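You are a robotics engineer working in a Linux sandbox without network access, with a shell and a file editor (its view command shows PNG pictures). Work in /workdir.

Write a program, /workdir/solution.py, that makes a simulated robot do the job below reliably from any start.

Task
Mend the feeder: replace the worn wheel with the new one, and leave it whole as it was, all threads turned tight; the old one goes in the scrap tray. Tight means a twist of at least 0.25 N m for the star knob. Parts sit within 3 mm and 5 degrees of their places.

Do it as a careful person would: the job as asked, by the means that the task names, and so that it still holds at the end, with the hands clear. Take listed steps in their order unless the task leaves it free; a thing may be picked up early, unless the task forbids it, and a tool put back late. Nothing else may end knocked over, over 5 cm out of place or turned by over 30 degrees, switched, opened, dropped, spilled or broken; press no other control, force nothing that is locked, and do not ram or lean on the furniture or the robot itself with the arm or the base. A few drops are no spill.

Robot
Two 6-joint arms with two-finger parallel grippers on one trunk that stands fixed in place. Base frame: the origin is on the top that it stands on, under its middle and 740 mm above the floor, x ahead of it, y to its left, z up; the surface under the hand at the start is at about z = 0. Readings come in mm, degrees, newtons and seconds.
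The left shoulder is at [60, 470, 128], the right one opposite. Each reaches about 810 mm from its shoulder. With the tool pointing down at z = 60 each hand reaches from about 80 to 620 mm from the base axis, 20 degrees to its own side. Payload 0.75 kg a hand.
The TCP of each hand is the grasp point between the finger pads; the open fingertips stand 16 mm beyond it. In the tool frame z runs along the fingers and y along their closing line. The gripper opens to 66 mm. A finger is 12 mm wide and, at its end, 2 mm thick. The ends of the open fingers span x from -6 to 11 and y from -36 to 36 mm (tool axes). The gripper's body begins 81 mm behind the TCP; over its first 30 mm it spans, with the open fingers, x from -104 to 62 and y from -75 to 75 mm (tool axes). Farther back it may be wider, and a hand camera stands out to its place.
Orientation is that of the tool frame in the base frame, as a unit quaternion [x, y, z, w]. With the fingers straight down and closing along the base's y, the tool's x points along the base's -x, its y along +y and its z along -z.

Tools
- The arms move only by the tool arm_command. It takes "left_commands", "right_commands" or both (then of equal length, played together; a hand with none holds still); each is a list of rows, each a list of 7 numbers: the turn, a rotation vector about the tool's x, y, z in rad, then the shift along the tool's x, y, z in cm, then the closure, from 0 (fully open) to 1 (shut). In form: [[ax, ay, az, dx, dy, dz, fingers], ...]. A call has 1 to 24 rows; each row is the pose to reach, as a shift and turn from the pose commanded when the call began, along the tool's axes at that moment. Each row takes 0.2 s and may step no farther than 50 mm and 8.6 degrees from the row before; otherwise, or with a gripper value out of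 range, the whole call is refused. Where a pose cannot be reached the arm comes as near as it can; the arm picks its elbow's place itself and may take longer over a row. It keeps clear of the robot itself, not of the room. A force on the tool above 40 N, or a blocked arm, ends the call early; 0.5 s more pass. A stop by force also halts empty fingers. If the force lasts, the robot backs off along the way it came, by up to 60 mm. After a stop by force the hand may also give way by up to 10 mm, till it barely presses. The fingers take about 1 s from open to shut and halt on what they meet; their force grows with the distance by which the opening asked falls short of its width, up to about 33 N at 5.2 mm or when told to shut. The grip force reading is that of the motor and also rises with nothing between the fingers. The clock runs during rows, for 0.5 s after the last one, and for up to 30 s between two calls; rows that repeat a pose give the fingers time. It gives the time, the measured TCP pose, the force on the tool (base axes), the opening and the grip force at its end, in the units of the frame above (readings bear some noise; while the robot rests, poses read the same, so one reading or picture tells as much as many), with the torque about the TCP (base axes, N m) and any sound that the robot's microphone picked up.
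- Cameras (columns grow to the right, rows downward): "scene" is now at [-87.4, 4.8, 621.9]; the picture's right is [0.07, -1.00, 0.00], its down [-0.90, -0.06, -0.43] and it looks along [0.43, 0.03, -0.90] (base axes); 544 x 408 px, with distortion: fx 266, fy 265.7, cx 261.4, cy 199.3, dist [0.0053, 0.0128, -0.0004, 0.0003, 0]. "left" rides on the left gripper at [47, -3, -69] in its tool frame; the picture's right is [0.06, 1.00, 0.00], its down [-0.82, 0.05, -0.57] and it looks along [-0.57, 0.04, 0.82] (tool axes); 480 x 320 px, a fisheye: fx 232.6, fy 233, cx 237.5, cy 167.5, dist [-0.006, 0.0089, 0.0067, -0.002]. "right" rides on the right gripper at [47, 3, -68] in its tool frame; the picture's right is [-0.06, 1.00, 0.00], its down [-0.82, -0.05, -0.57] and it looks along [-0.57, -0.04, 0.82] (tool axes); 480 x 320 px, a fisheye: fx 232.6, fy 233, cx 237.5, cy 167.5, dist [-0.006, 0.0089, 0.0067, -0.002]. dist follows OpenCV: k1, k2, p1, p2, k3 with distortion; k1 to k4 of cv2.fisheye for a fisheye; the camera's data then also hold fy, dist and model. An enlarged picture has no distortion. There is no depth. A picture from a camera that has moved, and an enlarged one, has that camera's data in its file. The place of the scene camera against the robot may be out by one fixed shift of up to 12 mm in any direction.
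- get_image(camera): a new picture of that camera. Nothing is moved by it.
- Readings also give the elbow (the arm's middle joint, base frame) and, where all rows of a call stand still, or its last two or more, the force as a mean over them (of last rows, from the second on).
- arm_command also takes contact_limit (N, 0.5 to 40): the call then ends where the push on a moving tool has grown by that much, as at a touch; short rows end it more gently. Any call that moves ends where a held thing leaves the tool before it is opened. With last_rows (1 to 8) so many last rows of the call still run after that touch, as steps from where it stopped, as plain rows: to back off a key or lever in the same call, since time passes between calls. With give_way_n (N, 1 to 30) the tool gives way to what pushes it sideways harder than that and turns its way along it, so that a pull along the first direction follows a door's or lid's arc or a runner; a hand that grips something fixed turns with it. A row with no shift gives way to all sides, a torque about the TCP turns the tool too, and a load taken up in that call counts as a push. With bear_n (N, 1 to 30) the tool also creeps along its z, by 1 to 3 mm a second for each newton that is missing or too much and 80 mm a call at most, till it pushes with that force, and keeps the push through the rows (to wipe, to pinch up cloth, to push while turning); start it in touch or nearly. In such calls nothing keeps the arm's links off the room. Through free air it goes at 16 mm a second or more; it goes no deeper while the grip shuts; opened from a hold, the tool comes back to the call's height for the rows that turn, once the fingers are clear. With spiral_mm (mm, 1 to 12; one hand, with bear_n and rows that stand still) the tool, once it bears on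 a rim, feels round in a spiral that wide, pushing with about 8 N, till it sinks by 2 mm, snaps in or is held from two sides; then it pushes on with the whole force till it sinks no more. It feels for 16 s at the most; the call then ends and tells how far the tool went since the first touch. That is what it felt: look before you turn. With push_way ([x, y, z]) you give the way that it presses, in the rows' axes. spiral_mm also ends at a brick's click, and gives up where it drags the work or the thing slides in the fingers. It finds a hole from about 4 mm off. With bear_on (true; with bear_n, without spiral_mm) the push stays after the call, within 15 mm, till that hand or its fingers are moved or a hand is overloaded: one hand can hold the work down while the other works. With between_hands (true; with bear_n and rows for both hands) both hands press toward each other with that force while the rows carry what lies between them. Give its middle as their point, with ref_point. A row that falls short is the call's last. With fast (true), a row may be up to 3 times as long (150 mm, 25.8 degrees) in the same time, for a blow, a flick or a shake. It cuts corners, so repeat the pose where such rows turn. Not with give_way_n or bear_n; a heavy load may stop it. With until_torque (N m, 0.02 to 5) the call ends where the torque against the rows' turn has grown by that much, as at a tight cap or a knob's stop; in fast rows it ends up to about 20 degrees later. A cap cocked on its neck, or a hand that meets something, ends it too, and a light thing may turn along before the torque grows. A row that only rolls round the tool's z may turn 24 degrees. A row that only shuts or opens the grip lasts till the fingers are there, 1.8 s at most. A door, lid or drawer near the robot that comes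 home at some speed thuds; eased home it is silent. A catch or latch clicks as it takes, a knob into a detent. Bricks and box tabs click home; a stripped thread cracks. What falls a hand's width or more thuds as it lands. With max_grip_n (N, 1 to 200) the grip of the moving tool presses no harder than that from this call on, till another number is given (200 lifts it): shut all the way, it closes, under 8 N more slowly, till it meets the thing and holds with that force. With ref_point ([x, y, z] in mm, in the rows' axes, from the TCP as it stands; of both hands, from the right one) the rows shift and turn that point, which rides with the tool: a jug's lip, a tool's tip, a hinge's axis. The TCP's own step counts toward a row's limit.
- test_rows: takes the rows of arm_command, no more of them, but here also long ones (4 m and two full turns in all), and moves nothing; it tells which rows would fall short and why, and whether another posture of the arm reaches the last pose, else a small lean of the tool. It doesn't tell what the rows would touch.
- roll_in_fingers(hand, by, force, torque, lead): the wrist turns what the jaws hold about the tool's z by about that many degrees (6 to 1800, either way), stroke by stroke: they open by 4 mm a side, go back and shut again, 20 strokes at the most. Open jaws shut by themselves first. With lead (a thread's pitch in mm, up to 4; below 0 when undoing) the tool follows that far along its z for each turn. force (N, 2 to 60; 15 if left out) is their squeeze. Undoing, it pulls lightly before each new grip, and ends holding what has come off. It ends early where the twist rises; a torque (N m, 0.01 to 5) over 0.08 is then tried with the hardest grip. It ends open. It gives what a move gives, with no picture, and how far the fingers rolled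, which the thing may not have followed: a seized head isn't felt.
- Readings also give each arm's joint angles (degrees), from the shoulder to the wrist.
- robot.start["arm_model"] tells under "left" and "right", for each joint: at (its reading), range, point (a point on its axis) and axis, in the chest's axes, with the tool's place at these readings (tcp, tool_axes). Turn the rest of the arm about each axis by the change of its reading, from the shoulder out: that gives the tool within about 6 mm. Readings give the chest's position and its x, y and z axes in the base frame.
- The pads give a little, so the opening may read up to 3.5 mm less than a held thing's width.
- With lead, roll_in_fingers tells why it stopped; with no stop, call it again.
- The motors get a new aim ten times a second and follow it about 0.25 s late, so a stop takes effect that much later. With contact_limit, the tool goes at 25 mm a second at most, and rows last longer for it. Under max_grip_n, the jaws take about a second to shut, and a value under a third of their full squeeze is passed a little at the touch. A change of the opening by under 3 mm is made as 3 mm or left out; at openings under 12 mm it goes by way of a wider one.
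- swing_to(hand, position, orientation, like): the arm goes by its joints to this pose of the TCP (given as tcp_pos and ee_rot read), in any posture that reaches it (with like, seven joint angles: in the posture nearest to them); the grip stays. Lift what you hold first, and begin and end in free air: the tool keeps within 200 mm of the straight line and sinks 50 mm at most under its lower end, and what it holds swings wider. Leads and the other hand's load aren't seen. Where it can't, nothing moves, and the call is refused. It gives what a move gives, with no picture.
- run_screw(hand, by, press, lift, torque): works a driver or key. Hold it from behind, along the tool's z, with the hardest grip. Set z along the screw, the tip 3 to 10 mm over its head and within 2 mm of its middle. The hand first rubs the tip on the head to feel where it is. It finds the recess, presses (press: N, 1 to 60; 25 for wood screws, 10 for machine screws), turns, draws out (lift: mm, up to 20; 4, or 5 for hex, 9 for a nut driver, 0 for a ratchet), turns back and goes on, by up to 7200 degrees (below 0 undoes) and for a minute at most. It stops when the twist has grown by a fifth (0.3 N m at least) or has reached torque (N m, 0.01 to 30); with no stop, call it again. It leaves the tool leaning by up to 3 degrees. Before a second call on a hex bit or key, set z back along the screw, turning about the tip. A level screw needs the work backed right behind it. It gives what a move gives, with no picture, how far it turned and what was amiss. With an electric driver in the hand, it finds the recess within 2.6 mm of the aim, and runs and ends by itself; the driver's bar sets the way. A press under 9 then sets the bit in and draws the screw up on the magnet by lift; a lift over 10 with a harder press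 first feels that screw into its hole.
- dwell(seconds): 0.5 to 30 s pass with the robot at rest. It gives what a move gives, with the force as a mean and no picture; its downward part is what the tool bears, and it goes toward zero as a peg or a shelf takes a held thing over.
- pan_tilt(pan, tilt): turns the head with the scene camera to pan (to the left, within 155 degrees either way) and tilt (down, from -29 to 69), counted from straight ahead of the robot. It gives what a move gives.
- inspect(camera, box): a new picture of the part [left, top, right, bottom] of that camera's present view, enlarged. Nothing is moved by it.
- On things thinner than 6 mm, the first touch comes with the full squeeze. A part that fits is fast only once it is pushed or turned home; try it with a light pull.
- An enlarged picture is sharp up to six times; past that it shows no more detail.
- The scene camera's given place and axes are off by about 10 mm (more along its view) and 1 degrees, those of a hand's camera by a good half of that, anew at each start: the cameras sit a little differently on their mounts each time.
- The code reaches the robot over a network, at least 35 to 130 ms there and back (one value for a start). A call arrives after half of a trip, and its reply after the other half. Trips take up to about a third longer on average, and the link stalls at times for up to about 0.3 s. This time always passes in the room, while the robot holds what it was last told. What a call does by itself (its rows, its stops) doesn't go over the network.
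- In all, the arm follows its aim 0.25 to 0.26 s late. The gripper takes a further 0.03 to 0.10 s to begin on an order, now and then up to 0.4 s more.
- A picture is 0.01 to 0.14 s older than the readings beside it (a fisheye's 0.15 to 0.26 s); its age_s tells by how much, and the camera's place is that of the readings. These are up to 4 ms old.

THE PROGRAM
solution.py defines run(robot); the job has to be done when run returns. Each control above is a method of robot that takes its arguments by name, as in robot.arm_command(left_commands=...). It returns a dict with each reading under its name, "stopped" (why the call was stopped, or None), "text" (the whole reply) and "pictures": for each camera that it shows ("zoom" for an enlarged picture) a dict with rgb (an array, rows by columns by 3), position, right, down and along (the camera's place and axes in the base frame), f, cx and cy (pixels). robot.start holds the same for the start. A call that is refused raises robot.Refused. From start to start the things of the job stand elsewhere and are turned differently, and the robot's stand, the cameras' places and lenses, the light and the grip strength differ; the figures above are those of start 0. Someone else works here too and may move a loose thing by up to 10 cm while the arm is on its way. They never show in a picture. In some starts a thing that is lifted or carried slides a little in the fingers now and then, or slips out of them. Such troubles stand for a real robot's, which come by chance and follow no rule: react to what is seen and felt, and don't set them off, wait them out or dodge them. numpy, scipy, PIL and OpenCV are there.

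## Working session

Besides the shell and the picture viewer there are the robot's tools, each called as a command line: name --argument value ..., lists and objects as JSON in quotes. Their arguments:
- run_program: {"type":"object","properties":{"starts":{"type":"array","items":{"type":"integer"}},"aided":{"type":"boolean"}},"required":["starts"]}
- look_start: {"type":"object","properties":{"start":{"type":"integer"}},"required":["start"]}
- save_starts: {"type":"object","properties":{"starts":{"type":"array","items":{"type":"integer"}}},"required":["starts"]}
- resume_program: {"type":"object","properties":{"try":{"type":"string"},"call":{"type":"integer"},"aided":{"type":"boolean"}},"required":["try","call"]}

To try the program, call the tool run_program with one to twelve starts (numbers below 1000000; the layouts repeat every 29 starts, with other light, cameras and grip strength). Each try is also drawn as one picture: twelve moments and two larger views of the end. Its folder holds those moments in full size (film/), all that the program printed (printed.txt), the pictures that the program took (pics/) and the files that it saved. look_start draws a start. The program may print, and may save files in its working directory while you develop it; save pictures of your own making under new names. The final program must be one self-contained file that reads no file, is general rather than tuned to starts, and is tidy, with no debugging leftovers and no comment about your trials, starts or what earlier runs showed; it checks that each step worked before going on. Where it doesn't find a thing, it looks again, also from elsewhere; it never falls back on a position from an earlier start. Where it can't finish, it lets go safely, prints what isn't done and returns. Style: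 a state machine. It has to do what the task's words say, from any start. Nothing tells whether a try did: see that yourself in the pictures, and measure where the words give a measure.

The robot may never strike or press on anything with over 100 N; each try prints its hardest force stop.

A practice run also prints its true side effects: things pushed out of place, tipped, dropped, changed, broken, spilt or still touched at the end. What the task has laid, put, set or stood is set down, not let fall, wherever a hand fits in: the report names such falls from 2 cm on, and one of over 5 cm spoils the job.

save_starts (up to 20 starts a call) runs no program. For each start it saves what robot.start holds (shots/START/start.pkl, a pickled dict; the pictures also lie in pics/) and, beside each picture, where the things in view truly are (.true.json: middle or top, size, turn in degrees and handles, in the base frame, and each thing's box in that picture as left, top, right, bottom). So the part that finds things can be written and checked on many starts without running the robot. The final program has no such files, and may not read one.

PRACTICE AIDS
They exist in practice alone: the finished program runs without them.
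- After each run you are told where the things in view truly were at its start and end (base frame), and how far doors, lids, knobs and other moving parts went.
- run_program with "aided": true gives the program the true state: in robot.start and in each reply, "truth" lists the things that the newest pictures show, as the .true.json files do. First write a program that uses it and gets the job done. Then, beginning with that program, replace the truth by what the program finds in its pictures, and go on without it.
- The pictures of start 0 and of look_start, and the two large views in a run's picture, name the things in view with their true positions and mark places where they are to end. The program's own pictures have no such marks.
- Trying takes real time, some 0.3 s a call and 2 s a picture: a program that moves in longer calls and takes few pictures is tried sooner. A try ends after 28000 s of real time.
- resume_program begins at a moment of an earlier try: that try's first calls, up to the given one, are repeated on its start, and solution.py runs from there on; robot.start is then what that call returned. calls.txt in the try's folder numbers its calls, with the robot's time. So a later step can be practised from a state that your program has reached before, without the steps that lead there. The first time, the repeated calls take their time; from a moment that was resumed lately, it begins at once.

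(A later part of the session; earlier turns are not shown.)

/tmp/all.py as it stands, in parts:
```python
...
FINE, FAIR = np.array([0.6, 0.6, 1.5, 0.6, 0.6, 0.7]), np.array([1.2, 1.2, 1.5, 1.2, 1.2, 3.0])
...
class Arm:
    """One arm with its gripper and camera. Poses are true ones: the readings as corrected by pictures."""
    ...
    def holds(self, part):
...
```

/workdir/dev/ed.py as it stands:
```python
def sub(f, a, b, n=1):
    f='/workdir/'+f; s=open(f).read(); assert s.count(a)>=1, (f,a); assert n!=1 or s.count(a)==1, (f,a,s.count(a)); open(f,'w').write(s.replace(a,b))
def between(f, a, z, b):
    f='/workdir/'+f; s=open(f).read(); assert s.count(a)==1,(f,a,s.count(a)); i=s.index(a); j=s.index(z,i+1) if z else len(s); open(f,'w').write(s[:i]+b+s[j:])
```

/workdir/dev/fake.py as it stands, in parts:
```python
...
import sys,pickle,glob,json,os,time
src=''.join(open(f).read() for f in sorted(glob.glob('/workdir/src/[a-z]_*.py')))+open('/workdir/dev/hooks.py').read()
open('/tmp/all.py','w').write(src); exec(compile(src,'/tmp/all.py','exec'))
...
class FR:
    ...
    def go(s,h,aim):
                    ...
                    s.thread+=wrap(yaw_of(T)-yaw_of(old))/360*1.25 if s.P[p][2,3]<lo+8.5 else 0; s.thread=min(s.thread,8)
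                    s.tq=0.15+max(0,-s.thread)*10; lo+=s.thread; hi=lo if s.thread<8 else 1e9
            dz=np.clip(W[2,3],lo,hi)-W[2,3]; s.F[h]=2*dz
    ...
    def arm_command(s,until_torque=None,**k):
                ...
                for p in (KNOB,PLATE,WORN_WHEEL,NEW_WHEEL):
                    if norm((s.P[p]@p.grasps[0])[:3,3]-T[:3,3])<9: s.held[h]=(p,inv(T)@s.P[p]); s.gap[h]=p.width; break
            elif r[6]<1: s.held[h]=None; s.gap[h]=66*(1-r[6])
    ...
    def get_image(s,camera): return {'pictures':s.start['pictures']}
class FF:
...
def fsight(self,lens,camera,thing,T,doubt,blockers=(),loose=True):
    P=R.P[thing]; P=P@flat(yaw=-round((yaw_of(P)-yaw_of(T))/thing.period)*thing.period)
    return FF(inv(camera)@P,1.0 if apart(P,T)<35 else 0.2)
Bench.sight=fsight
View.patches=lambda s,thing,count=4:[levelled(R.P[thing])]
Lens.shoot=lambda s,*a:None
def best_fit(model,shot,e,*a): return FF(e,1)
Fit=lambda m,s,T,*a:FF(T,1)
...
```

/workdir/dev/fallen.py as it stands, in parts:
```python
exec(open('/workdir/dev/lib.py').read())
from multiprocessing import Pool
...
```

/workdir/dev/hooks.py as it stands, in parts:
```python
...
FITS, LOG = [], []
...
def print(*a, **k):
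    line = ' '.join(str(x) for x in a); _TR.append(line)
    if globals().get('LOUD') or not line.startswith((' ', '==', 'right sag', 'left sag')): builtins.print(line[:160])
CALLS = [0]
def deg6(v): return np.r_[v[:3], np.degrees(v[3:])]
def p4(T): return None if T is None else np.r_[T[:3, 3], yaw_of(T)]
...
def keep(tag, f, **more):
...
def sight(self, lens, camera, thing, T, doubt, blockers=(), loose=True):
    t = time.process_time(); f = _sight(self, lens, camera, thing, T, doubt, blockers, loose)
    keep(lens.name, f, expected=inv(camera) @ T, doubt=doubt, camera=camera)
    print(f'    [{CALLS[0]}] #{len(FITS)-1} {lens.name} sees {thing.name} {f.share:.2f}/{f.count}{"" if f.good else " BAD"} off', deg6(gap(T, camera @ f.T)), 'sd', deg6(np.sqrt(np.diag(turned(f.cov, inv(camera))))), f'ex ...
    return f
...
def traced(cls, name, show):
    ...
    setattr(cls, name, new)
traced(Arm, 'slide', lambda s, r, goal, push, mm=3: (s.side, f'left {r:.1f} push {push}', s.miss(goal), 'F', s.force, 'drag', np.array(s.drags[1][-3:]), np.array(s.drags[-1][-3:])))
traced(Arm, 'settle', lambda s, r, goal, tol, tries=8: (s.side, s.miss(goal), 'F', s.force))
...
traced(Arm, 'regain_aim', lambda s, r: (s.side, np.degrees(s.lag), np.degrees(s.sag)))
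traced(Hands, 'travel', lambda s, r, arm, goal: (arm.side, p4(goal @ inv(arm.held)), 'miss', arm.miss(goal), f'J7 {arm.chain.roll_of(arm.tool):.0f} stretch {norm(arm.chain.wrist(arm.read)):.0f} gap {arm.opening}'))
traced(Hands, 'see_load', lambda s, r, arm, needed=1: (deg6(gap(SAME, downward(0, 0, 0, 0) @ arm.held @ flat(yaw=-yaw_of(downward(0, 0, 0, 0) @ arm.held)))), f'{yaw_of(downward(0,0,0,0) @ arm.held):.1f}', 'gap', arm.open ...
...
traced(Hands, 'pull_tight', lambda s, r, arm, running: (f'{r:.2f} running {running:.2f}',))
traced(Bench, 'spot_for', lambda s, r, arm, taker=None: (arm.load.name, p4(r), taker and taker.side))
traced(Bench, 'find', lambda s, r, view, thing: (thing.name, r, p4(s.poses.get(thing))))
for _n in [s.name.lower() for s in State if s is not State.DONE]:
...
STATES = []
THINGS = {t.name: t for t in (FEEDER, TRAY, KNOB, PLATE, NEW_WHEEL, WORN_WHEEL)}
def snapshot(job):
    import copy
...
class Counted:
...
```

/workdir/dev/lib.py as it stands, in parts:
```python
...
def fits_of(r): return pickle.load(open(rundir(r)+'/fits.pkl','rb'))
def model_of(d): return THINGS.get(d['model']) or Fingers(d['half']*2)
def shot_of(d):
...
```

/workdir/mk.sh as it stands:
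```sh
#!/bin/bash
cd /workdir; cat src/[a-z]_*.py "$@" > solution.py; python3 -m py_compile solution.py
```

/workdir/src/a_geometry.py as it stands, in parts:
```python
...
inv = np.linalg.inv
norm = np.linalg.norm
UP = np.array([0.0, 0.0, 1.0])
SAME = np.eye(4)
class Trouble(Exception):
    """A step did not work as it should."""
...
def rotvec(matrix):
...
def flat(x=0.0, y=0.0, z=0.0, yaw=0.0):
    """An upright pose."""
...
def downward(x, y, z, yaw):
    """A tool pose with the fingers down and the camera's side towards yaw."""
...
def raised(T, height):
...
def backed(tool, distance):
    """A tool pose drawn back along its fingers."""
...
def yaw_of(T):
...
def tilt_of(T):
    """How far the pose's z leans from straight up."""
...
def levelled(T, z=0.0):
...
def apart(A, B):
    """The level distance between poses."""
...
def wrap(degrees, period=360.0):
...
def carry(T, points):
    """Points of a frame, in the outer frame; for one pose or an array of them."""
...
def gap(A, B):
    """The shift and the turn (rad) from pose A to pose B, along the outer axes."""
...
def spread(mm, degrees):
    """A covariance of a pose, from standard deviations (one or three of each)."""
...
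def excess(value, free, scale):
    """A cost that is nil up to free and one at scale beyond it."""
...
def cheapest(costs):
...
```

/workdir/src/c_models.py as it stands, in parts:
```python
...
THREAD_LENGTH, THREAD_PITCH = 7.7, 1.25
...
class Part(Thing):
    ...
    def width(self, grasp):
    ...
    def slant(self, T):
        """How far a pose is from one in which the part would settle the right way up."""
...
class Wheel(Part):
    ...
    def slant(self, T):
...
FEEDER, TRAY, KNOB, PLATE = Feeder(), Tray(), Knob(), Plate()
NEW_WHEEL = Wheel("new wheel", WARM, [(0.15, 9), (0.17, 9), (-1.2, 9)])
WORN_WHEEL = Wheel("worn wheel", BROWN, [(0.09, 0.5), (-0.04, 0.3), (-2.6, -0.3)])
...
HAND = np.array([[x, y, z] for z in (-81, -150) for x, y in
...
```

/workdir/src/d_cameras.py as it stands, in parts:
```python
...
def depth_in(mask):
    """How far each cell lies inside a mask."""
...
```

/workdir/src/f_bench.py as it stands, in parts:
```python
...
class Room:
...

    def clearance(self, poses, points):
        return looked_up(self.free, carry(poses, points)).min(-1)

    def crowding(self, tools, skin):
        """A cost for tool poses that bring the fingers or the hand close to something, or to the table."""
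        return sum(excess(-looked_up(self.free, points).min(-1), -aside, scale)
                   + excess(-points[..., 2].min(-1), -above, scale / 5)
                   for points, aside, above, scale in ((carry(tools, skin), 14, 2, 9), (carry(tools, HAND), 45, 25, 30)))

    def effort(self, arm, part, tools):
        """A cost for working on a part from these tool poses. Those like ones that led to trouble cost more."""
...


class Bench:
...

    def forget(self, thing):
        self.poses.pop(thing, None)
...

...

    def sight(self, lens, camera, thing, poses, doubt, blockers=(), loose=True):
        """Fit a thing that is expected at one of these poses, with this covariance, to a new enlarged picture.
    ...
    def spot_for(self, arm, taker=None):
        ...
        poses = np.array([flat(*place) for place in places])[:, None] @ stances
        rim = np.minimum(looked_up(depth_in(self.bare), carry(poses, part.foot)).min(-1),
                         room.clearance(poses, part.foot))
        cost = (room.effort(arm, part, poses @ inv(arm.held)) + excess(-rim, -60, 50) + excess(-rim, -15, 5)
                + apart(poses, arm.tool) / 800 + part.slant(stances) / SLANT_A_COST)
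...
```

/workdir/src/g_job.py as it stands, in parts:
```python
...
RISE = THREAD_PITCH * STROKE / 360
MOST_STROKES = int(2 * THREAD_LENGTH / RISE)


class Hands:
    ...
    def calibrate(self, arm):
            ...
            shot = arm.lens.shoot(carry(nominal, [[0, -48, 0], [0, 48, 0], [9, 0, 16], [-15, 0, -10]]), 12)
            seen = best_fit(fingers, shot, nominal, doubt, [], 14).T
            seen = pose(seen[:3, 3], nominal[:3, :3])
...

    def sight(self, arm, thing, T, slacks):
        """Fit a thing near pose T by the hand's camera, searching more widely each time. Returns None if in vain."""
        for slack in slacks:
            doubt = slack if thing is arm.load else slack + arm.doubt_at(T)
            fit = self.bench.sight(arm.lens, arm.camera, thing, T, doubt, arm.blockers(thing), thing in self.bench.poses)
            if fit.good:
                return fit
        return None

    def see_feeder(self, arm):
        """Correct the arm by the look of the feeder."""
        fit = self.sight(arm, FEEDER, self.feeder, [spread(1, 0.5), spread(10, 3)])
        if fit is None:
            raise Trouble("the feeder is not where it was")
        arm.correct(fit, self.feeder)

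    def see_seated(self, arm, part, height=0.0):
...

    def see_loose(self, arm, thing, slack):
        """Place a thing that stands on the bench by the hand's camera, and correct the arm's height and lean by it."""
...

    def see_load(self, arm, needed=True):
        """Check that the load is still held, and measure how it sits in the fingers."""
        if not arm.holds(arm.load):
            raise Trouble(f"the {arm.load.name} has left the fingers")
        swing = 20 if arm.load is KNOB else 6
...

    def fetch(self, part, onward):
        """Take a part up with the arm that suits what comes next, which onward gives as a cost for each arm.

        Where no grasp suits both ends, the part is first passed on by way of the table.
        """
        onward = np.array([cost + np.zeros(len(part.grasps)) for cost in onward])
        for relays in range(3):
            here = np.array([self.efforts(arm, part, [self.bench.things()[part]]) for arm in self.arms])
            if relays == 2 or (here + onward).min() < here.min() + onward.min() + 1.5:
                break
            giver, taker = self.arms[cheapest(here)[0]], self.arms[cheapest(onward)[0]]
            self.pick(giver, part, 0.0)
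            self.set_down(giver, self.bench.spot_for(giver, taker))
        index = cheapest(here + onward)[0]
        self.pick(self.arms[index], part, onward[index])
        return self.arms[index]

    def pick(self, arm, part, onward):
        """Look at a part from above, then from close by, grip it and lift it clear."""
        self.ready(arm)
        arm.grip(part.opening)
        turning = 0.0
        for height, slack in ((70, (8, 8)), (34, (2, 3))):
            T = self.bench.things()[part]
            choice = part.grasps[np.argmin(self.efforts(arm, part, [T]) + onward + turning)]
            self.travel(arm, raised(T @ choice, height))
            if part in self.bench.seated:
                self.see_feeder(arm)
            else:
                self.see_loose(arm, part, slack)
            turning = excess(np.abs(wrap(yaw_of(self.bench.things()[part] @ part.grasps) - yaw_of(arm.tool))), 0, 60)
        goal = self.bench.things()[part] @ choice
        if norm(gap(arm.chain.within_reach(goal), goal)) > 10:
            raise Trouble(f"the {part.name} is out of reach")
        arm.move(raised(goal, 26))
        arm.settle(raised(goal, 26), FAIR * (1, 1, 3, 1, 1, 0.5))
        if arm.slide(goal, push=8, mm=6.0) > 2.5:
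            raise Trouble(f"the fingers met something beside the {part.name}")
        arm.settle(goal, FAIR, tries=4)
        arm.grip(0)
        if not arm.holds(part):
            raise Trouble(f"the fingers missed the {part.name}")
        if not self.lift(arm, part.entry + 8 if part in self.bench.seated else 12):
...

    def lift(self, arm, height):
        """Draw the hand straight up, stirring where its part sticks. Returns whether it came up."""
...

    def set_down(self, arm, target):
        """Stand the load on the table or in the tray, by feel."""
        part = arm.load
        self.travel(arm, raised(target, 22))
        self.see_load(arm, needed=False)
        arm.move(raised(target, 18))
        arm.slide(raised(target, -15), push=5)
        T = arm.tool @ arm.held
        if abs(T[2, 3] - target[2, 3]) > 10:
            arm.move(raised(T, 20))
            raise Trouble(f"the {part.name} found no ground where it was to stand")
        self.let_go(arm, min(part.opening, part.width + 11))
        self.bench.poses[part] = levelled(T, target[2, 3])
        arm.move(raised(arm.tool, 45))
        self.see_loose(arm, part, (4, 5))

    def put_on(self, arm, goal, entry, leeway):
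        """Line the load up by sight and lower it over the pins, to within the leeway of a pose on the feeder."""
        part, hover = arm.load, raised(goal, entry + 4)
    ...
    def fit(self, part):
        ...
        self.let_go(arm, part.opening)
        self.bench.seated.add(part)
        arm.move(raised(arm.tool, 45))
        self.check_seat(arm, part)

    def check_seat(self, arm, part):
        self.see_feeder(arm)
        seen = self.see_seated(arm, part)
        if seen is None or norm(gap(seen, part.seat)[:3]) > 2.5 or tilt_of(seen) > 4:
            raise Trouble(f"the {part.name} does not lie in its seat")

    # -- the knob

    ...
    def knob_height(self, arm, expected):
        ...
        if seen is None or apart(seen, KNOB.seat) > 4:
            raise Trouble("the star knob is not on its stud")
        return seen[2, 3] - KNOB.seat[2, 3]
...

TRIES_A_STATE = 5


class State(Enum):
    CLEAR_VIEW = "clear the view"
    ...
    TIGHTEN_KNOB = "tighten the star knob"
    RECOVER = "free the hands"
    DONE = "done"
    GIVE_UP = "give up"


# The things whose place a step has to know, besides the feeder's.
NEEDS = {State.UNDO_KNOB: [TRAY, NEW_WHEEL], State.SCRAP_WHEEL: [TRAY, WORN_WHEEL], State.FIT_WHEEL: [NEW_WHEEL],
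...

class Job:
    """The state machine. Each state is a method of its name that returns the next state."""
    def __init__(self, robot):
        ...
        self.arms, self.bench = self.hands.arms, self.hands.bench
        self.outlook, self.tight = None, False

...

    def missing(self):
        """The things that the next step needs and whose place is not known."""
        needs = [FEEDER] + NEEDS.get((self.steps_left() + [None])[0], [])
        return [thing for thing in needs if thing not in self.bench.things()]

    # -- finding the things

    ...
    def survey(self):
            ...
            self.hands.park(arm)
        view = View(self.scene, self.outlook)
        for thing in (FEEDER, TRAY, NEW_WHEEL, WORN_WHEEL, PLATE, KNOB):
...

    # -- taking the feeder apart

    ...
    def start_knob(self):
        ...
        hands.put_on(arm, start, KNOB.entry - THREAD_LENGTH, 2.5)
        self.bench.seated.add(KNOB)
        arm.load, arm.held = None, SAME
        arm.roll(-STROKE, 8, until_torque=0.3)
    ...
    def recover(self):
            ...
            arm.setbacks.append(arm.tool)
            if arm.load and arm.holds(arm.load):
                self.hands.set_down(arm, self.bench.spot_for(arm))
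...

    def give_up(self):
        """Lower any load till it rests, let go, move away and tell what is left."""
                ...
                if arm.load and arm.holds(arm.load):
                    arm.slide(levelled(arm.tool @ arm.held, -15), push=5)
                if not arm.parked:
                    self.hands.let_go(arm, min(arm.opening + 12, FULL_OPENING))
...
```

```bash
cd /workdir; python3 - <<'E'
exec(open('/workdir/dev/ed.py').read())
f='src/f_bench.py'
between(f,'    def crowding(self','    def effort','''    def crowding(self, tools, skin):
        """A cost for tool poses that bring the fingers or the hand close to something, or to the table."""
        fingers, hand = carry(tools, skin), carry(tools, HAND) - 12 * UP
        return (excess(-self.clearance(fingers), -14, 9) + excess(-fingers[..., 2].min(-1), -2, 2)
                + excess(-self.clearance(hand), -45, 30) + excess(-hand[..., 2].min(-1), -14, 6))

''')
sub(f,'''    def clearance(self, poses, points):
        return looked_up(self.free, carry(poses, points)).min(-1)
''','''    def clearance(self, points):
        return looked_up(self.free, points).min(-1)
''')
sub(f,'''        rim = np.minimum(looked_up(depth_in(self.bare), carry(poses, part.foot)).min(-1),
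                         room.clearance(poses, part.foot))
''','''        foot = carry(poses, part.foot)
        rim = np.minimum(looked_up(depth_in(self.bare), foot).min(-1), room.clearance(foot * (1, 1, 0)))
''')
f='src/g_job.py'
sub(f,'''MOST_STROKES = int(2 * THREAD_LENGTH / RISE)
''','''MOST_STROKES = int(2 * THREAD_LENGTH / RISE)
HOPELESS = 40.0  # an effort at which a grasp is not tried
''')
sub(f,"best_fit(fingers, shot, nominal, doubt, [], 14)","best_fit(fingers, shot, [nominal], doubt, [], 14)")
between(f,'    def sight(self','    def see_feeder','''    def sight(self, arm, thing, T, slacks):
        """Fit a thing near pose T by the hand's camera, searching more widely each time. Returns None if in vain."""
        for slack in slacks:
            doubt = slack if thing is arm.load else slack + arm.doubt_at(T)
            fit = self.bench.sight(arm.lens, arm.camera, thing, [T], doubt, arm.blockers(thing),
                                   loose=thing in self.bench.poses)
            if fit.good:
                return fit
        return None

    def look_round(self, arm, things):
        """Look for things all over the hand camera's view. Returns whether all were found."""
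        view = View(arm.lens, arm.camera, arm.blockers(None))
        return all([self.bench.find(view, thing) for thing in things])

''')
between(f,'    def see_loose(self','    def see_load','''    def see_home(self, arm, part, leeway=0.0):
        """Whether a part is seen to lie in its seat, or no higher than the leeway above it."""
        self.see_feeder(arm)
        seen = self.see_seated(arm, part, leeway / 2)
        return (seen is not None and apart(seen, part.seat) < 2.5 + leeway / 5 and tilt_of(seen) < 4 + leeway / 2
                and -2.5 < seen[2, 3] - part.seat[2, 3] < 2.5 + leeway)

    def see_loose(self, arm, thing, slack):
        """Place a loose thing by the hand's camera. If it stands upright, that corrects the arm's height and lean."""
        bench, T = self.bench, self.bench.poses[thing]
        free = (1, 1, 1) if not bench.stands(thing, T) else (1, 1, 0.15)
        slacks = [spread(np.multiply(free, mm), np.multiply(free[::-1], turn)) for mm, turn in (slack, (14, 30))]
        fit = self.sight(arm, thing, T, slacks)
        if fit is None:
            bench.forget(thing)
            self.look_round(arm, [thing])
            raise Trouble(f"the {thing.name} is not where it was")
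        bench.poses[thing] = seen = arm.camera @ fit.T
        if bench.stands(thing, seen):
            arm.correct(fit, levelled(seen, bench.floor(thing, seen)), [2, 3, 4])
            bench.poses[thing] = levelled(arm.camera @ fit.T, bench.floor(thing, seen))

''')
sub(f,'''        free = (1, 1, 1) if not bench.stands(thing, T) else (1, 1, 0.15)
        slacks = [spread(np.multiply(free, mm), np.multiply(free[::-1], turn)) for mm, turn in (slack, (14, 30))]
        fit = self.sight(arm, thing, T, slacks)
''','''        fit = self.sight(arm, thing, T, [spread((mm, mm, 1), (1, 1, turn)) if bench.stands(thing, T) else spread(mm, turn)
                                         for mm, turn in (slack, (14, 30))])
''')
sub(f,'''        if not arm.holds(arm.load):
            raise''','''        if not arm.holding:
            raise''')
between(f,'    def fetch(self','    def lift(self','''    def fetch(self, part, onward):
        """Take a part up with the arm that suits what comes next, which onward gives as a cost for each arm.

        Where no grasp suits both ends, the part is first passed on by way of the table.
        """
        onward = np.array([cost + np.zeros(len(part.grasps)) for cost in onward])
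        for relays in range(3):
            here = np.array([self.efforts(arm, part, [self.bench.things()[part]]) for arm in self.arms])
            if relays == 2 or (here + onward).min() < here.min() + onward.min() + 1.5:
                break
            giver, taker = self.arms[cheapest(here)[0]], self.arms[cheapest(onward)[0]]
            self.pick(giver, part, self.approach(giver, part, part.grasps, 0.0))
            self.set_down(giver, self.bench.spot_for(giver, taker))
        index = cheapest(here + onward)[0]
        arm = self.arms[index]
        self.pick(arm, part, self.approach(arm, part, part.grasps, onward[index]))
        return arm

    def approach(self, arm, part, grasps, onward):
        """Look at a part from above, then from close by. Returns the grasp for which the hand then stands ready."""
        self.ready(arm)
        arm.grip(part.opening)
        turning = 0.0
        for distance, slack in ((70, (8, 8)), (34, (2, 3))):
            tools = self.bench.things()[part] @ grasps
            effort = self.bench.room(part).effort(arm, part, tools)
            best = np.argmin(effort + onward + turning)
            if effort[best] > HOPELESS:
                raise Trouble(f"there is no way to grip the {part.name} as it lies")
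            self.travel(arm, backed(tools[best], distance))
            if part in self.bench.seated:
                self.see_feeder(arm)
            else:
                self.see_loose(arm, part, slack)
            turning = excess(np.abs(wrap(yaw_of(self.bench.things()[part] @ grasps) - yaw_of(arm.tool))), 0, 60)
        return grasps[best]

    def pick(self, arm, part, grasp):
        """Bring the fingers round a part by feel, grip it and lift it clear."""
        T = self.bench.things()[part]
        goal = T @ grasp
        if norm(gap(arm.chain.within_reach(goal), goal)) > 10 or norm(arm.miss(goal)[3:]) > 30:
            raise Trouble(f"the {part.name} does not lie within the hand's reach")
        arm.move(backed(goal, 26))
        arm.settle(backed(goal, 26), FAIR * (1, 1, 3, 1, 1, 0.5))
        if arm.slide(goal, push=8, mm=6.0, axis=goal[:3, 2]) > 2.5:
            raise Trouble(f"the fingers met something beside the {part.name}")
        arm.settle(goal, FAIR, tries=4)
        self.bench.loosen(part)
        if not arm.shut(part.width(grasp)):
            raise Trouble(f"the fingers missed the {part.name}")
        if not self.lift(arm, 12 if self.bench.stands(part, T) else part.entry + 8):
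            raise Trouble(f"the {part.name} does not come up")
        self.take_over(arm, part, inv(grasp))

''')
between(f,'    def set_down(self','    def put_on','''    def set_down(self, arm, target):
        """Rest the load on the table or in the tray, by feel. One that is not upright is left to settle."""
        part = arm.load
        self.travel(arm, raised(target, 22))
        self.see_load(arm, needed=False)
        arm.move(raised(target, 18))
        arm.slide(raised(target, -15), push=5)
        T = arm.tool @ arm.held
        if abs(T[2, 3] - target[2, 3]) > 10:
            arm.move(raised(T, 20))
            raise Trouble(f"the {part.name} found no ground where it was to stand")
        self.let_go(arm, min(part.opening, arm.width + 11))
        arm.move(backed(arm.tool, 45))
        if tilt_of(target) < 1:
            self.bench.poses[part] = levelled(T, target[2, 3])
            self.see_loose(arm, part, (4, 5))

''')
sub(f,'''        self.bench.seated.add(part)
        arm.move(raised(arm.tool, 45))''','''        self.bench.seat(part)
        arm.move(raised(arm.tool, 45))''')
between(f,'    def check_seat(self','    # -- the knob','''    def check_seat(self, arm, part):
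        if not self.see_home(arm, part):
            self.bench.loosen(part)
            raise Trouble(f"the {part.name} does not lie in its seat")

''')
sub(f,'''            raise Trouble("the star knob is not on its stud")''','''            self.bench.loosen(KNOB)
            raise Trouble("the star knob is not on its stud")''')
sub(f,'''        arm.grip(0)
        if not arm.holds(KNOB):
''','''        if not arm.shut(KNOB.width(KNOB.grasps[0])):
''')
sub(f,'''TRIES_A_STATE = 5


class State''','''class State''')
sub(f,'''    RECOVER = "free the hands"
''','''    RECOVER = "free the hands"
    RESCUE = "pick up a fallen part"
''')
between(f,'# The things whose place a step','class Job','''# How often a state may be entered.
MOST_TRIES = {**dict.fromkeys(State, 6), State.SURVEY: 80, State.RECOVER: 40, State.RESCUE: 14}


''')
between(f,'        self.outlook, self.tight','    # -- finding the things','''        self.outlook, self.orderly, self.tight = None, None, False

    def run(self):
        state, tries = State.CLEAR_VIEW, Counter()
        while state is not State.DONE and tries[state] < MOST_TRIES[state]:
            tries[state] += 1
            try:
                state = getattr(self, state.name.lower())()
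            except (Trouble, self.robot.Refused) as trouble:
                print(f"Could not {state.value}: {trouble}.")
                state = State.RECOVER
        if state is State.DONE:
            print("The feeder is mended.")
        else:
            self.give_up()

    def steps_left(self):
        """What remains to be done, in order, by where the parts are."""
        seated = self.bench.seated
        mended = NEW_WHEEL in seated
        due = {State.SEARCH: self.bench.missing(),
               State.RESCUE: self.bench.astray(),
               State.UNDO_KNOB: KNOB in seated and not mended,
               State.LIFT_PLATE: PLATE in seated and not mended,
               State.SCRAP_WHEEL: not self.bench.scrapped(),
               State.FIT_WHEEL: not mended,
               State.FIT_PLATE: not (mended and PLATE in seated),
               State.START_KNOB: not (mended and KNOB in seated),
               State.TIGHTEN_KNOB: not self.tight}
        return [step for step in due if due[step]]

    def next_step(self):
        return (self.steps_left() + [State.DONE])[0]

''')
sub(f,'''    GIVE_UP = "give up"
''','')
between(f,'        view = View(self.scene, self.outlook)','    # -- taking the feeder apart','''        view = View(self.scene, self.outlook, earlier=self.orderly)
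        for thing in THINGS:
            if thing not in self.bench.seated:
                self.bench.find(view, thing)
        self.bench.map_clutter(view)
        self.outlook = view.camera
        if self.next_step() not in (State.SEARCH, State.RESCUE):
            self.orderly = view.log
        return self.next_step()

    def search(self):
        """Pass the hands over the bench, looking from both sides."""
        for arm in self.arms:
            self.hands.ready(arm)
            side = np.sign(arm.chain.shoulder[1])
            for x, y, yaw in LOOKOUTS:
                self.hands.travel(arm, downward(x, side * y, 190, side * yaw))
                if self.hands.look_round(arm, self.bench.missing()):
                    return self.next_step()
        raise Trouble("cannot find the " + " and the ".join(thing.name for thing in self.bench.missing()))

''')
sub(f,'''# How often a state may be entered.
''','''# Where the left hand searches from (x, y, yaw), and how often a state may be entered.
LOOKOUTS = [(170, 300, 180), (300, 300, 90), (280, 110, 45), (170, 90, 135), (280, 90, 0), (280, 200, -20)]
''')
sub(f,'''        self.bench.seated.add(KNOB)
''','''        self.bench.seat(KNOB)
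''')
sub(f,"if arm.load and arm.holds(arm.load):","if arm.load and arm.holding:",2)
sub(f,'''                    arm.slide(levelled(arm.tool @ arm.held, -15), push=5)
''','''                    arm.slide(raised(arm.tool @ arm.held, -arm.tool[2, 3]), push=5)
''')
sub(f,'''    def give_up(self):''','''    def rescue(self):
        """Take up a part that lies astray, and set it on the table as nearly upright as the hand can lean."""
        hands, bench = self.hands, self.bench
        part = bench.astray()[0]
        onward = part.slant(downward(0, 0, 0, 0) @ inv(part.odd_grasps)) / SLANT_A_COST
        tools, room = bench.poses[part] @ part.odd_grasps, bench.room(part)
        arm = min(self.arms, key=lambda arm: (room.effort(arm, part, tools) + onward).min())
        grasp = hands.approach(arm, part, part.odd_grasps, onward)
        if apart(bench.poses[part], hands.feeder @ part.seat) < 15 and hands.see_home(arm, part, part.thread):
            bench.seat(part)
        elif part in bench.astray():
            hands.pick(arm, part, grasp)
            hands.set_down(arm, bench.spot_for(arm))
        return State.SURVEY

    def give_up(self):''')
f='src/f_bench.py'
sub(f,'''    def forget(self, thing):''','''    def missing(self):
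        return [thing for thing in THINGS if thing not in self.poses and thing not in self.seated]

    def forget(self, thing):''')
f='dev/hooks.py'
sub(f,"keep(lens.name, f, expected=inv(camera) @ T,","keep(lens.name, f, expected=inv(camera) @ np.array(T), loose=loose,")
sub(f,"deg6(gap(T, camera @ f.T))","deg6(gap(T[0], camera @ f.T))")
sub(f,"lambda s, r, goal, push, mm=3:","lambda s, r, goal, push, **k:")
sub(f,"traced(Bench, 'find', lambda s, r, view, thing: (thing.name, r, p4(s.poses.get(thing))))","traced(Bench, 'find', lambda s, r, view, thing: (thing.name, r, p4(s.poses.get(thing)), f'tilt {tilt_of(s.poses.get(thing, SAME)):.0f}'))")
sub(f,"(arm.load.name, p4(r), taker and taker.side))","(arm.load.name, p4(r), taker and taker.side, f'tilt {tilt_of(r):.0f} lean {180-tilt_of(r@inv(arm.held)):.0f}'))")
sub(f,"f'J7 {arm.chain.roll_of(arm.tool):.0f} stretch","f'lean {180-tilt_of(arm.tool):.0f} q', np.degrees(arm.q[3:]).round(), f'J7 {arm.chain.roll_of(arm.tool):.0f} stretch")
sub(f,"THINGS = {t.name: t for t in (FEEDER, TRAY, KNOB, PLATE, NEW_WHEEL, WORN_WHEEL)}\n","NAMED = {t.name: t for t in THINGS}\n")
f='dev/lib.py'
sub(f,"THINGS = {t.name: t for t in (FEEDER, TRAY, KNOB, PLATE, NEW_WHEEL, WORN_WHEEL)}\n","NAMED = {t.name: t for t in THINGS}\n")
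sub(f,"THINGS.get","NAMED.get")
f='dev/fake.py'
sub(f,"P=R.P[thing]; P=P@flat","T=T[0]; P=R.P[thing]; P=P@flat")
sub(f,"lambda s,thing,count=4:","lambda s,thing,mask,count:")
sub(f,"return FF(e,1)","return FF(e[0],1)")
sub(f,"s.gap[h]=p.width;","s.gap[h]=p.size[0];")
E
sed -i 's/THINGS\[/NAMED[/g' dev/fallen.py dev/patch.py dev/coarse.py; ls shots; time python3 dev/fake.py 0 1 2 3 4 5 2>&1 | tail -40
```

```text
0
1
10
11
12
13
14
15
16
17
18
19
2
20
21
22
23
24
25
26
27
28
3
4
5
6
7
8
9
######### 0
Could not take the star knob off: it does not come off its thread.
The star knob is tight, with 0.50 N m.
The feeder is mended.
calls 862 real 8s cpu 9s
RESULT 0 rows 2537 mast 45 qmin [ -3. -34.  50.  -1.  46. -97.] qmax [ 81.  41. 141.   1. 110.  94.]
######### 1
Could not take the star knob off: it does not come off its thread.
Could not take the star knob off: it does not come off its thread.
Could not take the star knob off: it does not come off its thread.
Could not take the star knob off: it does not come off its thread.
Could not take the star knob off: it does not come off its thread.
Could not take the star knob off: it does not come off its thread.
Not done: take the star knob off; take the bridge plate off; put the worn wheel in the scrap tray; fit the new wheel; put the bridge plate back; put the star kn
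calls 4256 real 20s cpu 28s
RESULT 1 rows 7807 mast 143 qmin [ -3. -33.  62.  -0.  64. -90.] qmax [ 87.  30. 134.   0. 107.  55.]
######### 2
The star knob is tight, with 0.49 N m.
The feeder is mended.
calls 4765 real 6s cpu 35s
RESULT 2 rows 1669 mast 103 qmin [ -3. -34.  57. -13.  41. -89.] qmax [ 85.  40. 141.   1. 103.  69.]
######### 3
The star knob is tight, with 0.47 N m.
The feeder is mended.
calls 5308 real 7s cpu 42s
RESULT 3 rows 1751 mast 40 qmin [ -3. -34.  28. -12.  45. -90.] qmax [ 84.  39. 148.   8. 120.  66.]
######### 4
Could not take the star knob off: it does not come off its thread.
The star knob is tight, with 0.52 N m.
The feeder is mended.
calls 6167 real 9s cpu 51s
RESULT 4 rows 2542 mast 67 qmin [ -3. -35.  28.  -1.  44. -62.] qmax [ 84.  46. 146.   0. 119. 129.]
######### 5
The star knob is tight, with 0.45 N m.
The feeder is mended.
calls 6675 real 6s cpu 58s
RESULT 5 rows 1666 mast 139 qmin [ -3. -33.  28.  -2.  44. -71.] qmax [ 73.  53. 144.   2. 103. 110.]
real	0m57.903s
user	0m57.428s
sys	0m0.404s
```

```bash
cd /workdir; python3 dev/fake.py 1 >/dev/null 2>&1; grep -n -v "sees star" /tmp/trace.txt | sed -n '18,36p;100,125p' | cut -c1-200
```

```text
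18:   [21] knob_height -0.00
19:   [23] roll 72 False gap 35.5 F [0.  0.  0.5] T [0.   0.   0.15]
20:   [25] roll -72 False gap 50.0 F [0 0 0] T [0.   0.   0.15]
21:   [25] knob_height 0.25
22:   [27] roll 72 False gap 35.5 F [0.   0.   0.44] T [0.   0.   0.15]
23:   [29] roll -72 False gap 50.0 F [0 0 0] T [0.   0.   0.15]
24:   [29] knob_height 0.50
25:   [31] roll 72 False gap 35.5 F [0.   0.   0.44] T [0.   0.   0.15]
26:   [33] roll -72 False gap 50.0 F [0 0 0] T [0.   0.   0.15]
27:   [33] knob_height 0.74
28:   [35] roll 72 False gap 35.5 F [0.   0.   0.44] T [0.   0.   0.15]
29:   [37] roll -72 False gap 50.0 F [0 0 0] T [0.   0.   0.15]
30:   [37] knob_height 0.99
31:   [39] roll 72 False gap 35.5 F [0.   0.   0.44] T [0.   0.   0.15]
32:   [41] roll -72 False gap 50.0 F [0 0 0] T [0.   0.   0.15]
33:   [41] knob_height 1.24
34:   [43] roll 72 False gap 35.5 F [0.   0.   0.44] T [0.   0.   0.15]
35:   [45] roll -72 False gap 50.0 F [0 0 0] T [0.   0.   0.15]
36:   [45] knob_height 1.49
100:   [130] knob_height 6.68
101:   [132] roll 72 False gap 35.5 F [0.   0.   0.12] T [0.   0.   0.15]
102:   [134] roll -72 False gap 50.0 F [0 0 0] T [0.   0.   0.15]
103:   [134] knob_height 6.92
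104:   [136] roll 72 False gap 35.5 F [0.   0.   0.12] T [0.   0.   0.15]
105:   [138] roll -72 False gap 50.0 F [0 0 0] T [0.   0.   0.15]
106:   [138] knob_height 7.17
107:   [140] roll 72 False gap 35.5 F [0.   0.   0.12] T [0.   0.   0.15]
108:   [142] roll -72 False gap 50.0 F [0 0 0] T [0.   0.   0.15]
109:   [142] knob_height 7.42
110:   [144] roll 72 False gap 35.5 F [0.   0.   0.12] T [0.   0.   0.15]
111:   [146] roll -72 False gap 50.0 F [0 0 0] T [0.   0.   0.15]
112:   [146] knob_height 7.67
113:   [147] settle right [-0.12 -0.32  0.5  -0.04  0.11 -0.85] F [0 0 0]
114:   [149] roll 72 False gap 35.5 F [0.   0.   0.12] T [0.   0.   0.15]
115:   [151] roll -72 False gap 50.0 F [0 0 0] T [0.   0.   0.15]
116:   [151] knob_height 7.91
117:   [153] roll 72 False gap 35.5 F [0. 0. 0.] T [0.   0.   0.15]
118:   [156] slide right left 18.6 push 5 [ 0.01  0.02 18.59 -0.    0.    0.  ] F [  0.     0.   -11.51] drag [6.] [0 0 0]
119:   [159] roll -72 False gap 50.0 F [0 0 0] T [0.   0.   0.15]
120:   [159] knob_height 8.00
121:   [161] roll 72 False gap 35.5 F [0. 0. 0.] T [0.   0.   0.15]
122:   [165] slide right left 18.5 push 6 [ 0.02  0.04 18.5   0.    0.    0.  ] F [  0.     0.   -15.51] drag [6.] [0 0 0]
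123:   [168] roll -72 False gap 50.0 F [0 0 0] T [0.   0.   0.15]
124:   [168] knob_height 8.00
125:   [170] roll 72 False gap 35.5 F [0. 0. 0.] T [0.   0.   0.15]
```

```bash
cd /workdir; sed -i 's/s.thread<8/s.thread<7.9/g' dev/fake.py; cat > dev/flip.py <<'E'
exec(open('/workdir/dev/lib.py').read())
from multiprocessing import Pool
def one(r):
    out=[]
    for k,d in enumerate(fits_of(r)):
        if d['model']!='star knob' or not d['good']: continue
        W=d['camera']@d['T']
        if not abs(W[2,3])<9 and not (d['tag']=='scene' and W[2,3]<30): continue
        s=shot_of(d); T=d['T']
        f=[Fit(KNOB,s,T@tw,T@tw,spread(20,5),d['blockers'],1.5 if tw is SAME else 3.0) for tw in KNOB.twins]
        out.append((r[-11:],k,d['tag']=='scene',f[0].share,f[1].share,norm(T[:3,3])))
    return out
R=sorted(glob.glob('/workdir/runs/020_start*'))+sorted(glob.glob('/workdir/runs/021_start*'))
with Pool(2) as p: A=sum(p.map(one,R),[])
for run in ('020','021'):
  for sc in (True,False):
    B=[a for a in A if a[2]==sc and run in a[0] or a[2]==sc and a[0].startswith(run[1:])]
    d=np.array([a[3]-a[4] for a in B]); print(run,'scene' if sc else 'hand',len(d),np.percentile(d,[0,5,25,50,75,100]))
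    if not sc or run=='021': print([(a[0],a[1],round(a[3],2),round(a[4],2),round(a[5])) for a in B if a[3]-a[4]<(0.03 if not sc else -0.03)][:40])
E
time python3 dev/flip.py
```

```text
020 scene 68 [0.   0.02 0.05 0.15 0.2  0.26]
020 hand 34 [0.05 0.07 0.1  0.14 0.19 0.26]
[]
021 scene 40 [-0.25 -0.22 -0.01  0.04  0.15  0.25]
[('/021_start1', 136, np.float64(0.77), np.float64(0.91), 732), ('/021_start1', 152, np.float64(0.74), np.float64(0.93), 732), ('/021_start6', 66, np.float64(0.76), np.float64(0.92), 710), ('/021_start6', 74, np.float64(0.71), np.float64(0.94), 709), ('/021_start6', 83, np.float64(0.73), np.float64(0.94), 709), ('/021_start9', 137, np.float64(0.73), np.float64(0.98), 667), ('/021_start9', 152, np.float64(0.78), np.float64(1.0), 660), ('/021_start9', 197, np.float64(0.79), np.float64(0.99), 640)]
021 hand 42 [-0.22 -0.21  0.    0.11  0.14  0.17]
[('/021_start1', 153, np.float64(0.78), np.float64(0.91), 165), ('/021_start1', 154, np.float64(0.64), np.float64(0.78), 129), ('/021_start3', 59, np.float64(0.92), np.float64(0.93), 171), ('/021_start6', 84, np.float64(0.75), np.float64(0.96), 168), ('/021_start6', 85, np.float64(0.67), np.float64(0.81), 130), ('/021_start9', 138, np.float64(0.72), np.float64(0.94), 168), ('/021_start9', 139, np.float64(0.7), np.float64(0.87), 130), ('/021_start9', 153, np.float64(0.71), np.float64(0.92), 164), ('/021_start9', 154, np.float64(0.69), np.float64(0.86), 130), ('/021_start9', 198, np.float64(0.75), np.float64(0.92), 169), ('/021_start9', 199, np.float64(0.72), np.float64(0.94), 132)]
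real	0m6.312s
user	0m10.187s
sys	0m0.860s
```

```bash
cd /workdir; python3 - <<'E'
exec(open('/workdir/dev/ed.py').read())
f='src/g_job.py'
sub(f,'''        elif part in bench.astray():
            hands.pick(arm, part, grasp)
            hands.set_down(arm, bench.spot_for(arm))
        return State.SURVEY
''','''        if part not in bench.astray():
            return self.next_step()
        hands.pick(arm, part, grasp)
        hands.set_down(arm, bench.spot_for(arm))
        return State.SURVEY
''')
E
cat > dev/x_drop.py <<'E'

# ======== drop experiment (practice only)
DROP = {'at': None}
_follow = Arm.follow
def follow(self, poses):
    if DROP['at'] is None or not self.load or len(poses) < 4: return _follow(self, poses)
    k = int(np.clip(DROP['at'] * len(poses), 1, len(poses) - 1)); DROP['at'] = None
    old = self.play
    def play(aims, **o):
        aims = aims[:min(k + 3, len(aims))]; first = max(0, len(aims) - 20)
        if first: old(aims[:first])
        aims = aims[first:]; steps = inv(self.aim) @ aims
        c = np.full(len(steps), 1.0); c[max(0, len(aims) - 3):] = 1 - min(66, self.width + 5) / 66
        rows = np.c_[rotvec(steps[:, :3, :3]), steps[:, :3, 3] / 10, c]
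        reply = self.robot.arm_command(**{self.side + "_commands": rows.tolist()}); self.note(reply); self.closure = c[-1]
        self.aim = self.aim @ steps[-1]
        if reply['stopped']: self.aim, self.aim_known = self.chain.forward(self.q + self.sag)[0], False
    self.play = play
    try: _follow(self, poses)
    finally: del self.play
    print(f'DROP [{CALLS[0]}]', self.load.name, 'from', (poses[k] @ self.held)[:3, 3].round())
    raise Trouble('dropped')
Arm.follow = follow
SHOTS = []
def report(job, parts):
    r = job.robot.get_image(camera='scene'); tr = {t['name']: t for t in r['truth'] if 'centre' in t}; bench = job.bench
    for p in parts:
        t, T = tr.get(p.name), bench.things().get(p)
        mid = None if T is None else carry(T, [(p.bounds.min(0) + p.bounds.max(0)) / 2])[0].round()
        print(f' TRUE [{CALLS[0]}]', p.name, t and (t['centre'], t.get('tilt')), 'SEEN', mid, None if T is None else round(tilt_of(T)), 'next', job.next_step().name)
    SHOTS.append(dict(call=CALLS[0], whole=r['pictures']['scene'], truth=tr, snap=snapshot(job), camera=job.outlook, orderly=None if job.orderly is None else job.orderly.astype(np.float16)))
def run(robot):
    global T0; T0 = time.time()
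    job = Job(Counted(robot)); hands, bench = job.hands, job.bench
    rng = np.random.default_rng(int(abs(robot.start['left_tcp_pos'][0] * 1000)) + SEED)
    try:
        for s in ('clear_view', 'survey', 'undo_knob', 'survey', 'lift_plate', 'survey'): getattr(job, s)()
        for k in range(DROPS):
            part = ORDER[k % len(ORDER)]
            try:
                arm = hands.fetch(part, [0, 0])
                goal = bench.poses[TRAY] @ flat(z=84) if part is WORN_WHEEL and not bench.in_tray(arm.tool) else hands.feeder @ raised(part.seat, part.entry + 16)
                if part is not PLATE: goal = flat(*goal[:3, 3], yaw_of(arm.tool @ arm.held))
                elif abs(wrap(yaw_of(goal) - yaw_of(arm.tool @ arm.held))) > 90: goal = goal @ flat(yaw=180)
                DROP['at'] = rng.uniform(0.35, 0.95); hands.travel(arm, goal)
            except Trouble as t:
                if 'dropped' not in str(t): print('trouble', t)
            DROP['at'] = None
            state, n = State.RECOVER, 0
            while state in (State.RECOVER, State.SURVEY, State.SEARCH, State.RESCUE) and n < 7:
                was = state; n += state in (State.SEARCH, State.RESCUE); n += 3 * (state is State.SEARCH)
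                try: state = getattr(job, state.name.lower())()
                except (Trouble, robot.Refused) as t: print(f'Could not {state.value}: {t}'); state = State.RECOVER
                if was is State.SURVEY: report(job, {part, *bench.astray(), *bench.missing()} - {FEEDER, TRAY})
            if n >= 7: print('GAVE UP on', part.name); break
            for a in job.arms: a.setbacks.clear()
    except Exception: print(' ' + traceback.format_exc()); print(traceback.format_exc()[-150:])
    finally:
        pickle.dump(SHOTS, open('shots.pkl', 'wb')); open('trace.txt', 'w').write('\n'.join(_TR)); pickle.dump(FITS, open('fits.pkl', 'wb')); pickle.dump(LOG, open('log.pkl', 'wb')); pickle.dump(STATES, open('states.pkl', 'wb'))
SEED, DROPS, ORDER = 0, 10, (KNOB, NEW_WHEEL, PLATE, WORN_WHEEL)
E
sed -i "s/builtins.print(line\[:160\])/builtins.print(line[:120])/; s/(' ', '==', 'right sag', 'left sag')/(' ', '==', 'right sag', 'left sag', 'DROP')/" dev/hooks.py
./mk.sh dev/hooks.py dev/x_drop.py; python3 dev/fake.py 1 7 2>&1 | tail
```

```text
######### 1
The star knob is tight, with 0.51 N m.
The feeder is mended.
calls 515 real 6s cpu 7s
RESULT 1 rows 1742 mast 59 qmin [  -3.  -34.   40.  -11.   38. -122.] qmax [ 87.  47. 134.  12. 107.  55.]
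######### 7
The star knob is tight, with 0.52 N m.
The feeder is mended.
calls 1021 real 6s cpu 12s
RESULT 7 rows 1644 mast 93 qmin [ -3. -33.  27. -14.  41. -61.] qmax [ 88.  44. 142.   2. 120.  77.]
```

run_program --starts '[0,1,2]' --aided true

```text
start 0: the program ran to its end; ended at 689 s after 628 calls; force stops 3, the hardest at 50 N; side effects: none; picture: runs/022_start0/film.png
truly, at the start (base frame, mm): strap feeder middle [180.0, -6.0, 42.0], turned -97.0 degrees; new wheel middle [267.0, -178.0, 12.0], turned -40.0 degrees; bridge plate middle [181.0, -4.0, 73.0], turned -97.0 degrees; star knob middle [172.0, -74.0, 77.0], turned -97.0 degrees; worn wheel middle [184.0, 22.0, 46.0], turned -97.0 degrees; scrap tray top [174.0, 264.0, 4.0], turned -91.0 degrees; leaflet middle [478.0, 13.0, 133.0], turned -100.0 degrees; scrap tray middle [174.0, 264.0, 20.0], turned -91.0 degrees
truly, at the end (base frame, mm): strap feeder middle [180.0, -6.0, 42.0], turned -97.0 degrees; new wheel middle [267.0, -178.0, 12.0], turned -40.0 degrees; bridge plate middle [221.0, -292.0, 13.0], turned -1.0 degrees; star knob middle [184.0, -195.0, 10.0], turned -73.0 degrees; worn wheel middle [184.0, 22.0, 46.0], turned -97.0 degrees; scrap tray top [174.0, 264.0, 4.0], turned -91.0 degrees; scrap tray middle [174.0, 264.0, 20.0], turned -91.0 degrees; leaflet middle [478.0, 13.0, 133.0], turned -100.0 degrees; tape roll middle [550.0, 555.0, 24.0], turned 0.0 degrees
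Could not pick up a fallen part: stopped in row 1 (right hand): the force on the tool passed its limit at 45 N (the read
Could not pick up a fallen part: stopped in row 1 (right hand): the force on the tool passed its limit at 40 N (the read
Could not pick up a fallen part: stopped in row 1 (right hand): the force on the tool passed its limit at 50 N (the read
GAVE UP on star knob

start 1: the program ran to its end; ended at 645 s after 561 calls; force stops 1, the hardest at 52 N; side effects: none; picture: runs/022_start1/film.png
truly, at the start (base frame, mm): strap feeder middle [346.0, -7.0, 42.0], turned -85.0 degrees; new wheel middle [237.0, -209.0, 12.0], turned -149.0 degrees; bridge plate middle [346.0, -5.0, 73.0], turned -85.0 degrees; star knob middle [353.0, -75.0, 77.0], turned -85.0 degrees; worn wheel middle [344.0, 21.0, 46.0], turned -85.0 degrees; scrap tray top [147.0, 194.0, 4.0], turned -83.0 degrees; scrap tray middle [147.0, 194.0, 20.0], turned -83.0 degrees; leaflet middle [578.0, -40.0, 133.0], turned -91.0 degrees
truly, at the end (base frame, mm): strap feeder middle [346.0, -7.0, 42.0], turned -85.0 degrees; new wheel middle [237.0, -209.0, 12.0], turned -149.0 degrees; bridge plate middle [165.0, -125.0, 13.0], turned -119.0 degrees; star knob middle [307.0, -320.0, 10.0], turned -120.0 degrees; worn wheel middle [344.0, 21.0, 46.0], turned -85.0 degrees; scrap tray top [147.0, 194.0, 4.0], turned -83.0 degrees; supplies carton middle [590.0, -525.0, 65.0], turned -86.0 degrees; scrap tray middle [147.0, 194.0, 20.0], turned -83.0 degrees; leaflet middle [578.0, -40.0, 133.0], turned -91.0 degrees; tape roll middle [600.0, 505.0, 24.0], turned 0.0 degrees
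Could not pick up a fallen part: the fingers met something beside the star knob
Could not pick up a fallen part: the fingers met something beside the star knob
Could not pick up a fallen part: the fingers met something beside the star knob
Could not pick up a fallen part: stopped in row 1 (right hand): the force on the tool passed its limit at 52 N (the read
Could not pick up a fallen part: the fingers met something beside the star knob
GAVE UP on star knob

start 2: the program ran to its end; ended at 1434 s after 761 calls; force stops 0; side effects: none; picture: runs/022_start2/film.png
truly, at the start (base frame, mm): strap feeder middle [229.0, -100.0, 42.0], turned -94.0 degrees; new wheel middle [188.0, -271.0, 12.0], turned -33.0 degrees; bridge plate middle [230.0, -98.0, 73.0], turned -94.0 degrees; star knob middle [224.0, -168.0, 77.0], turned -94.0 degrees; worn wheel middle [232.0, -72.0, 46.0], turned -94.0 degrees; scrap tray top [213.0, 149.0, 4.0], turned -88.0 degrees; tape roll middle [550.0, 455.0, 24.0], turned 0.0 degrees; supplies carton middle [540.0, -575.0, 65.0], turned -86.0 degrees; leaflet middle [437.0, -110.0, 133.0], turned -92.0 degrees
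truly, at the end (base frame, mm): 
Could not pick up a fallen part: the star knob is not where it was
Could not pick up a fallen part: the bridge plate is not where it was
GAVE UP on bridge plate
```

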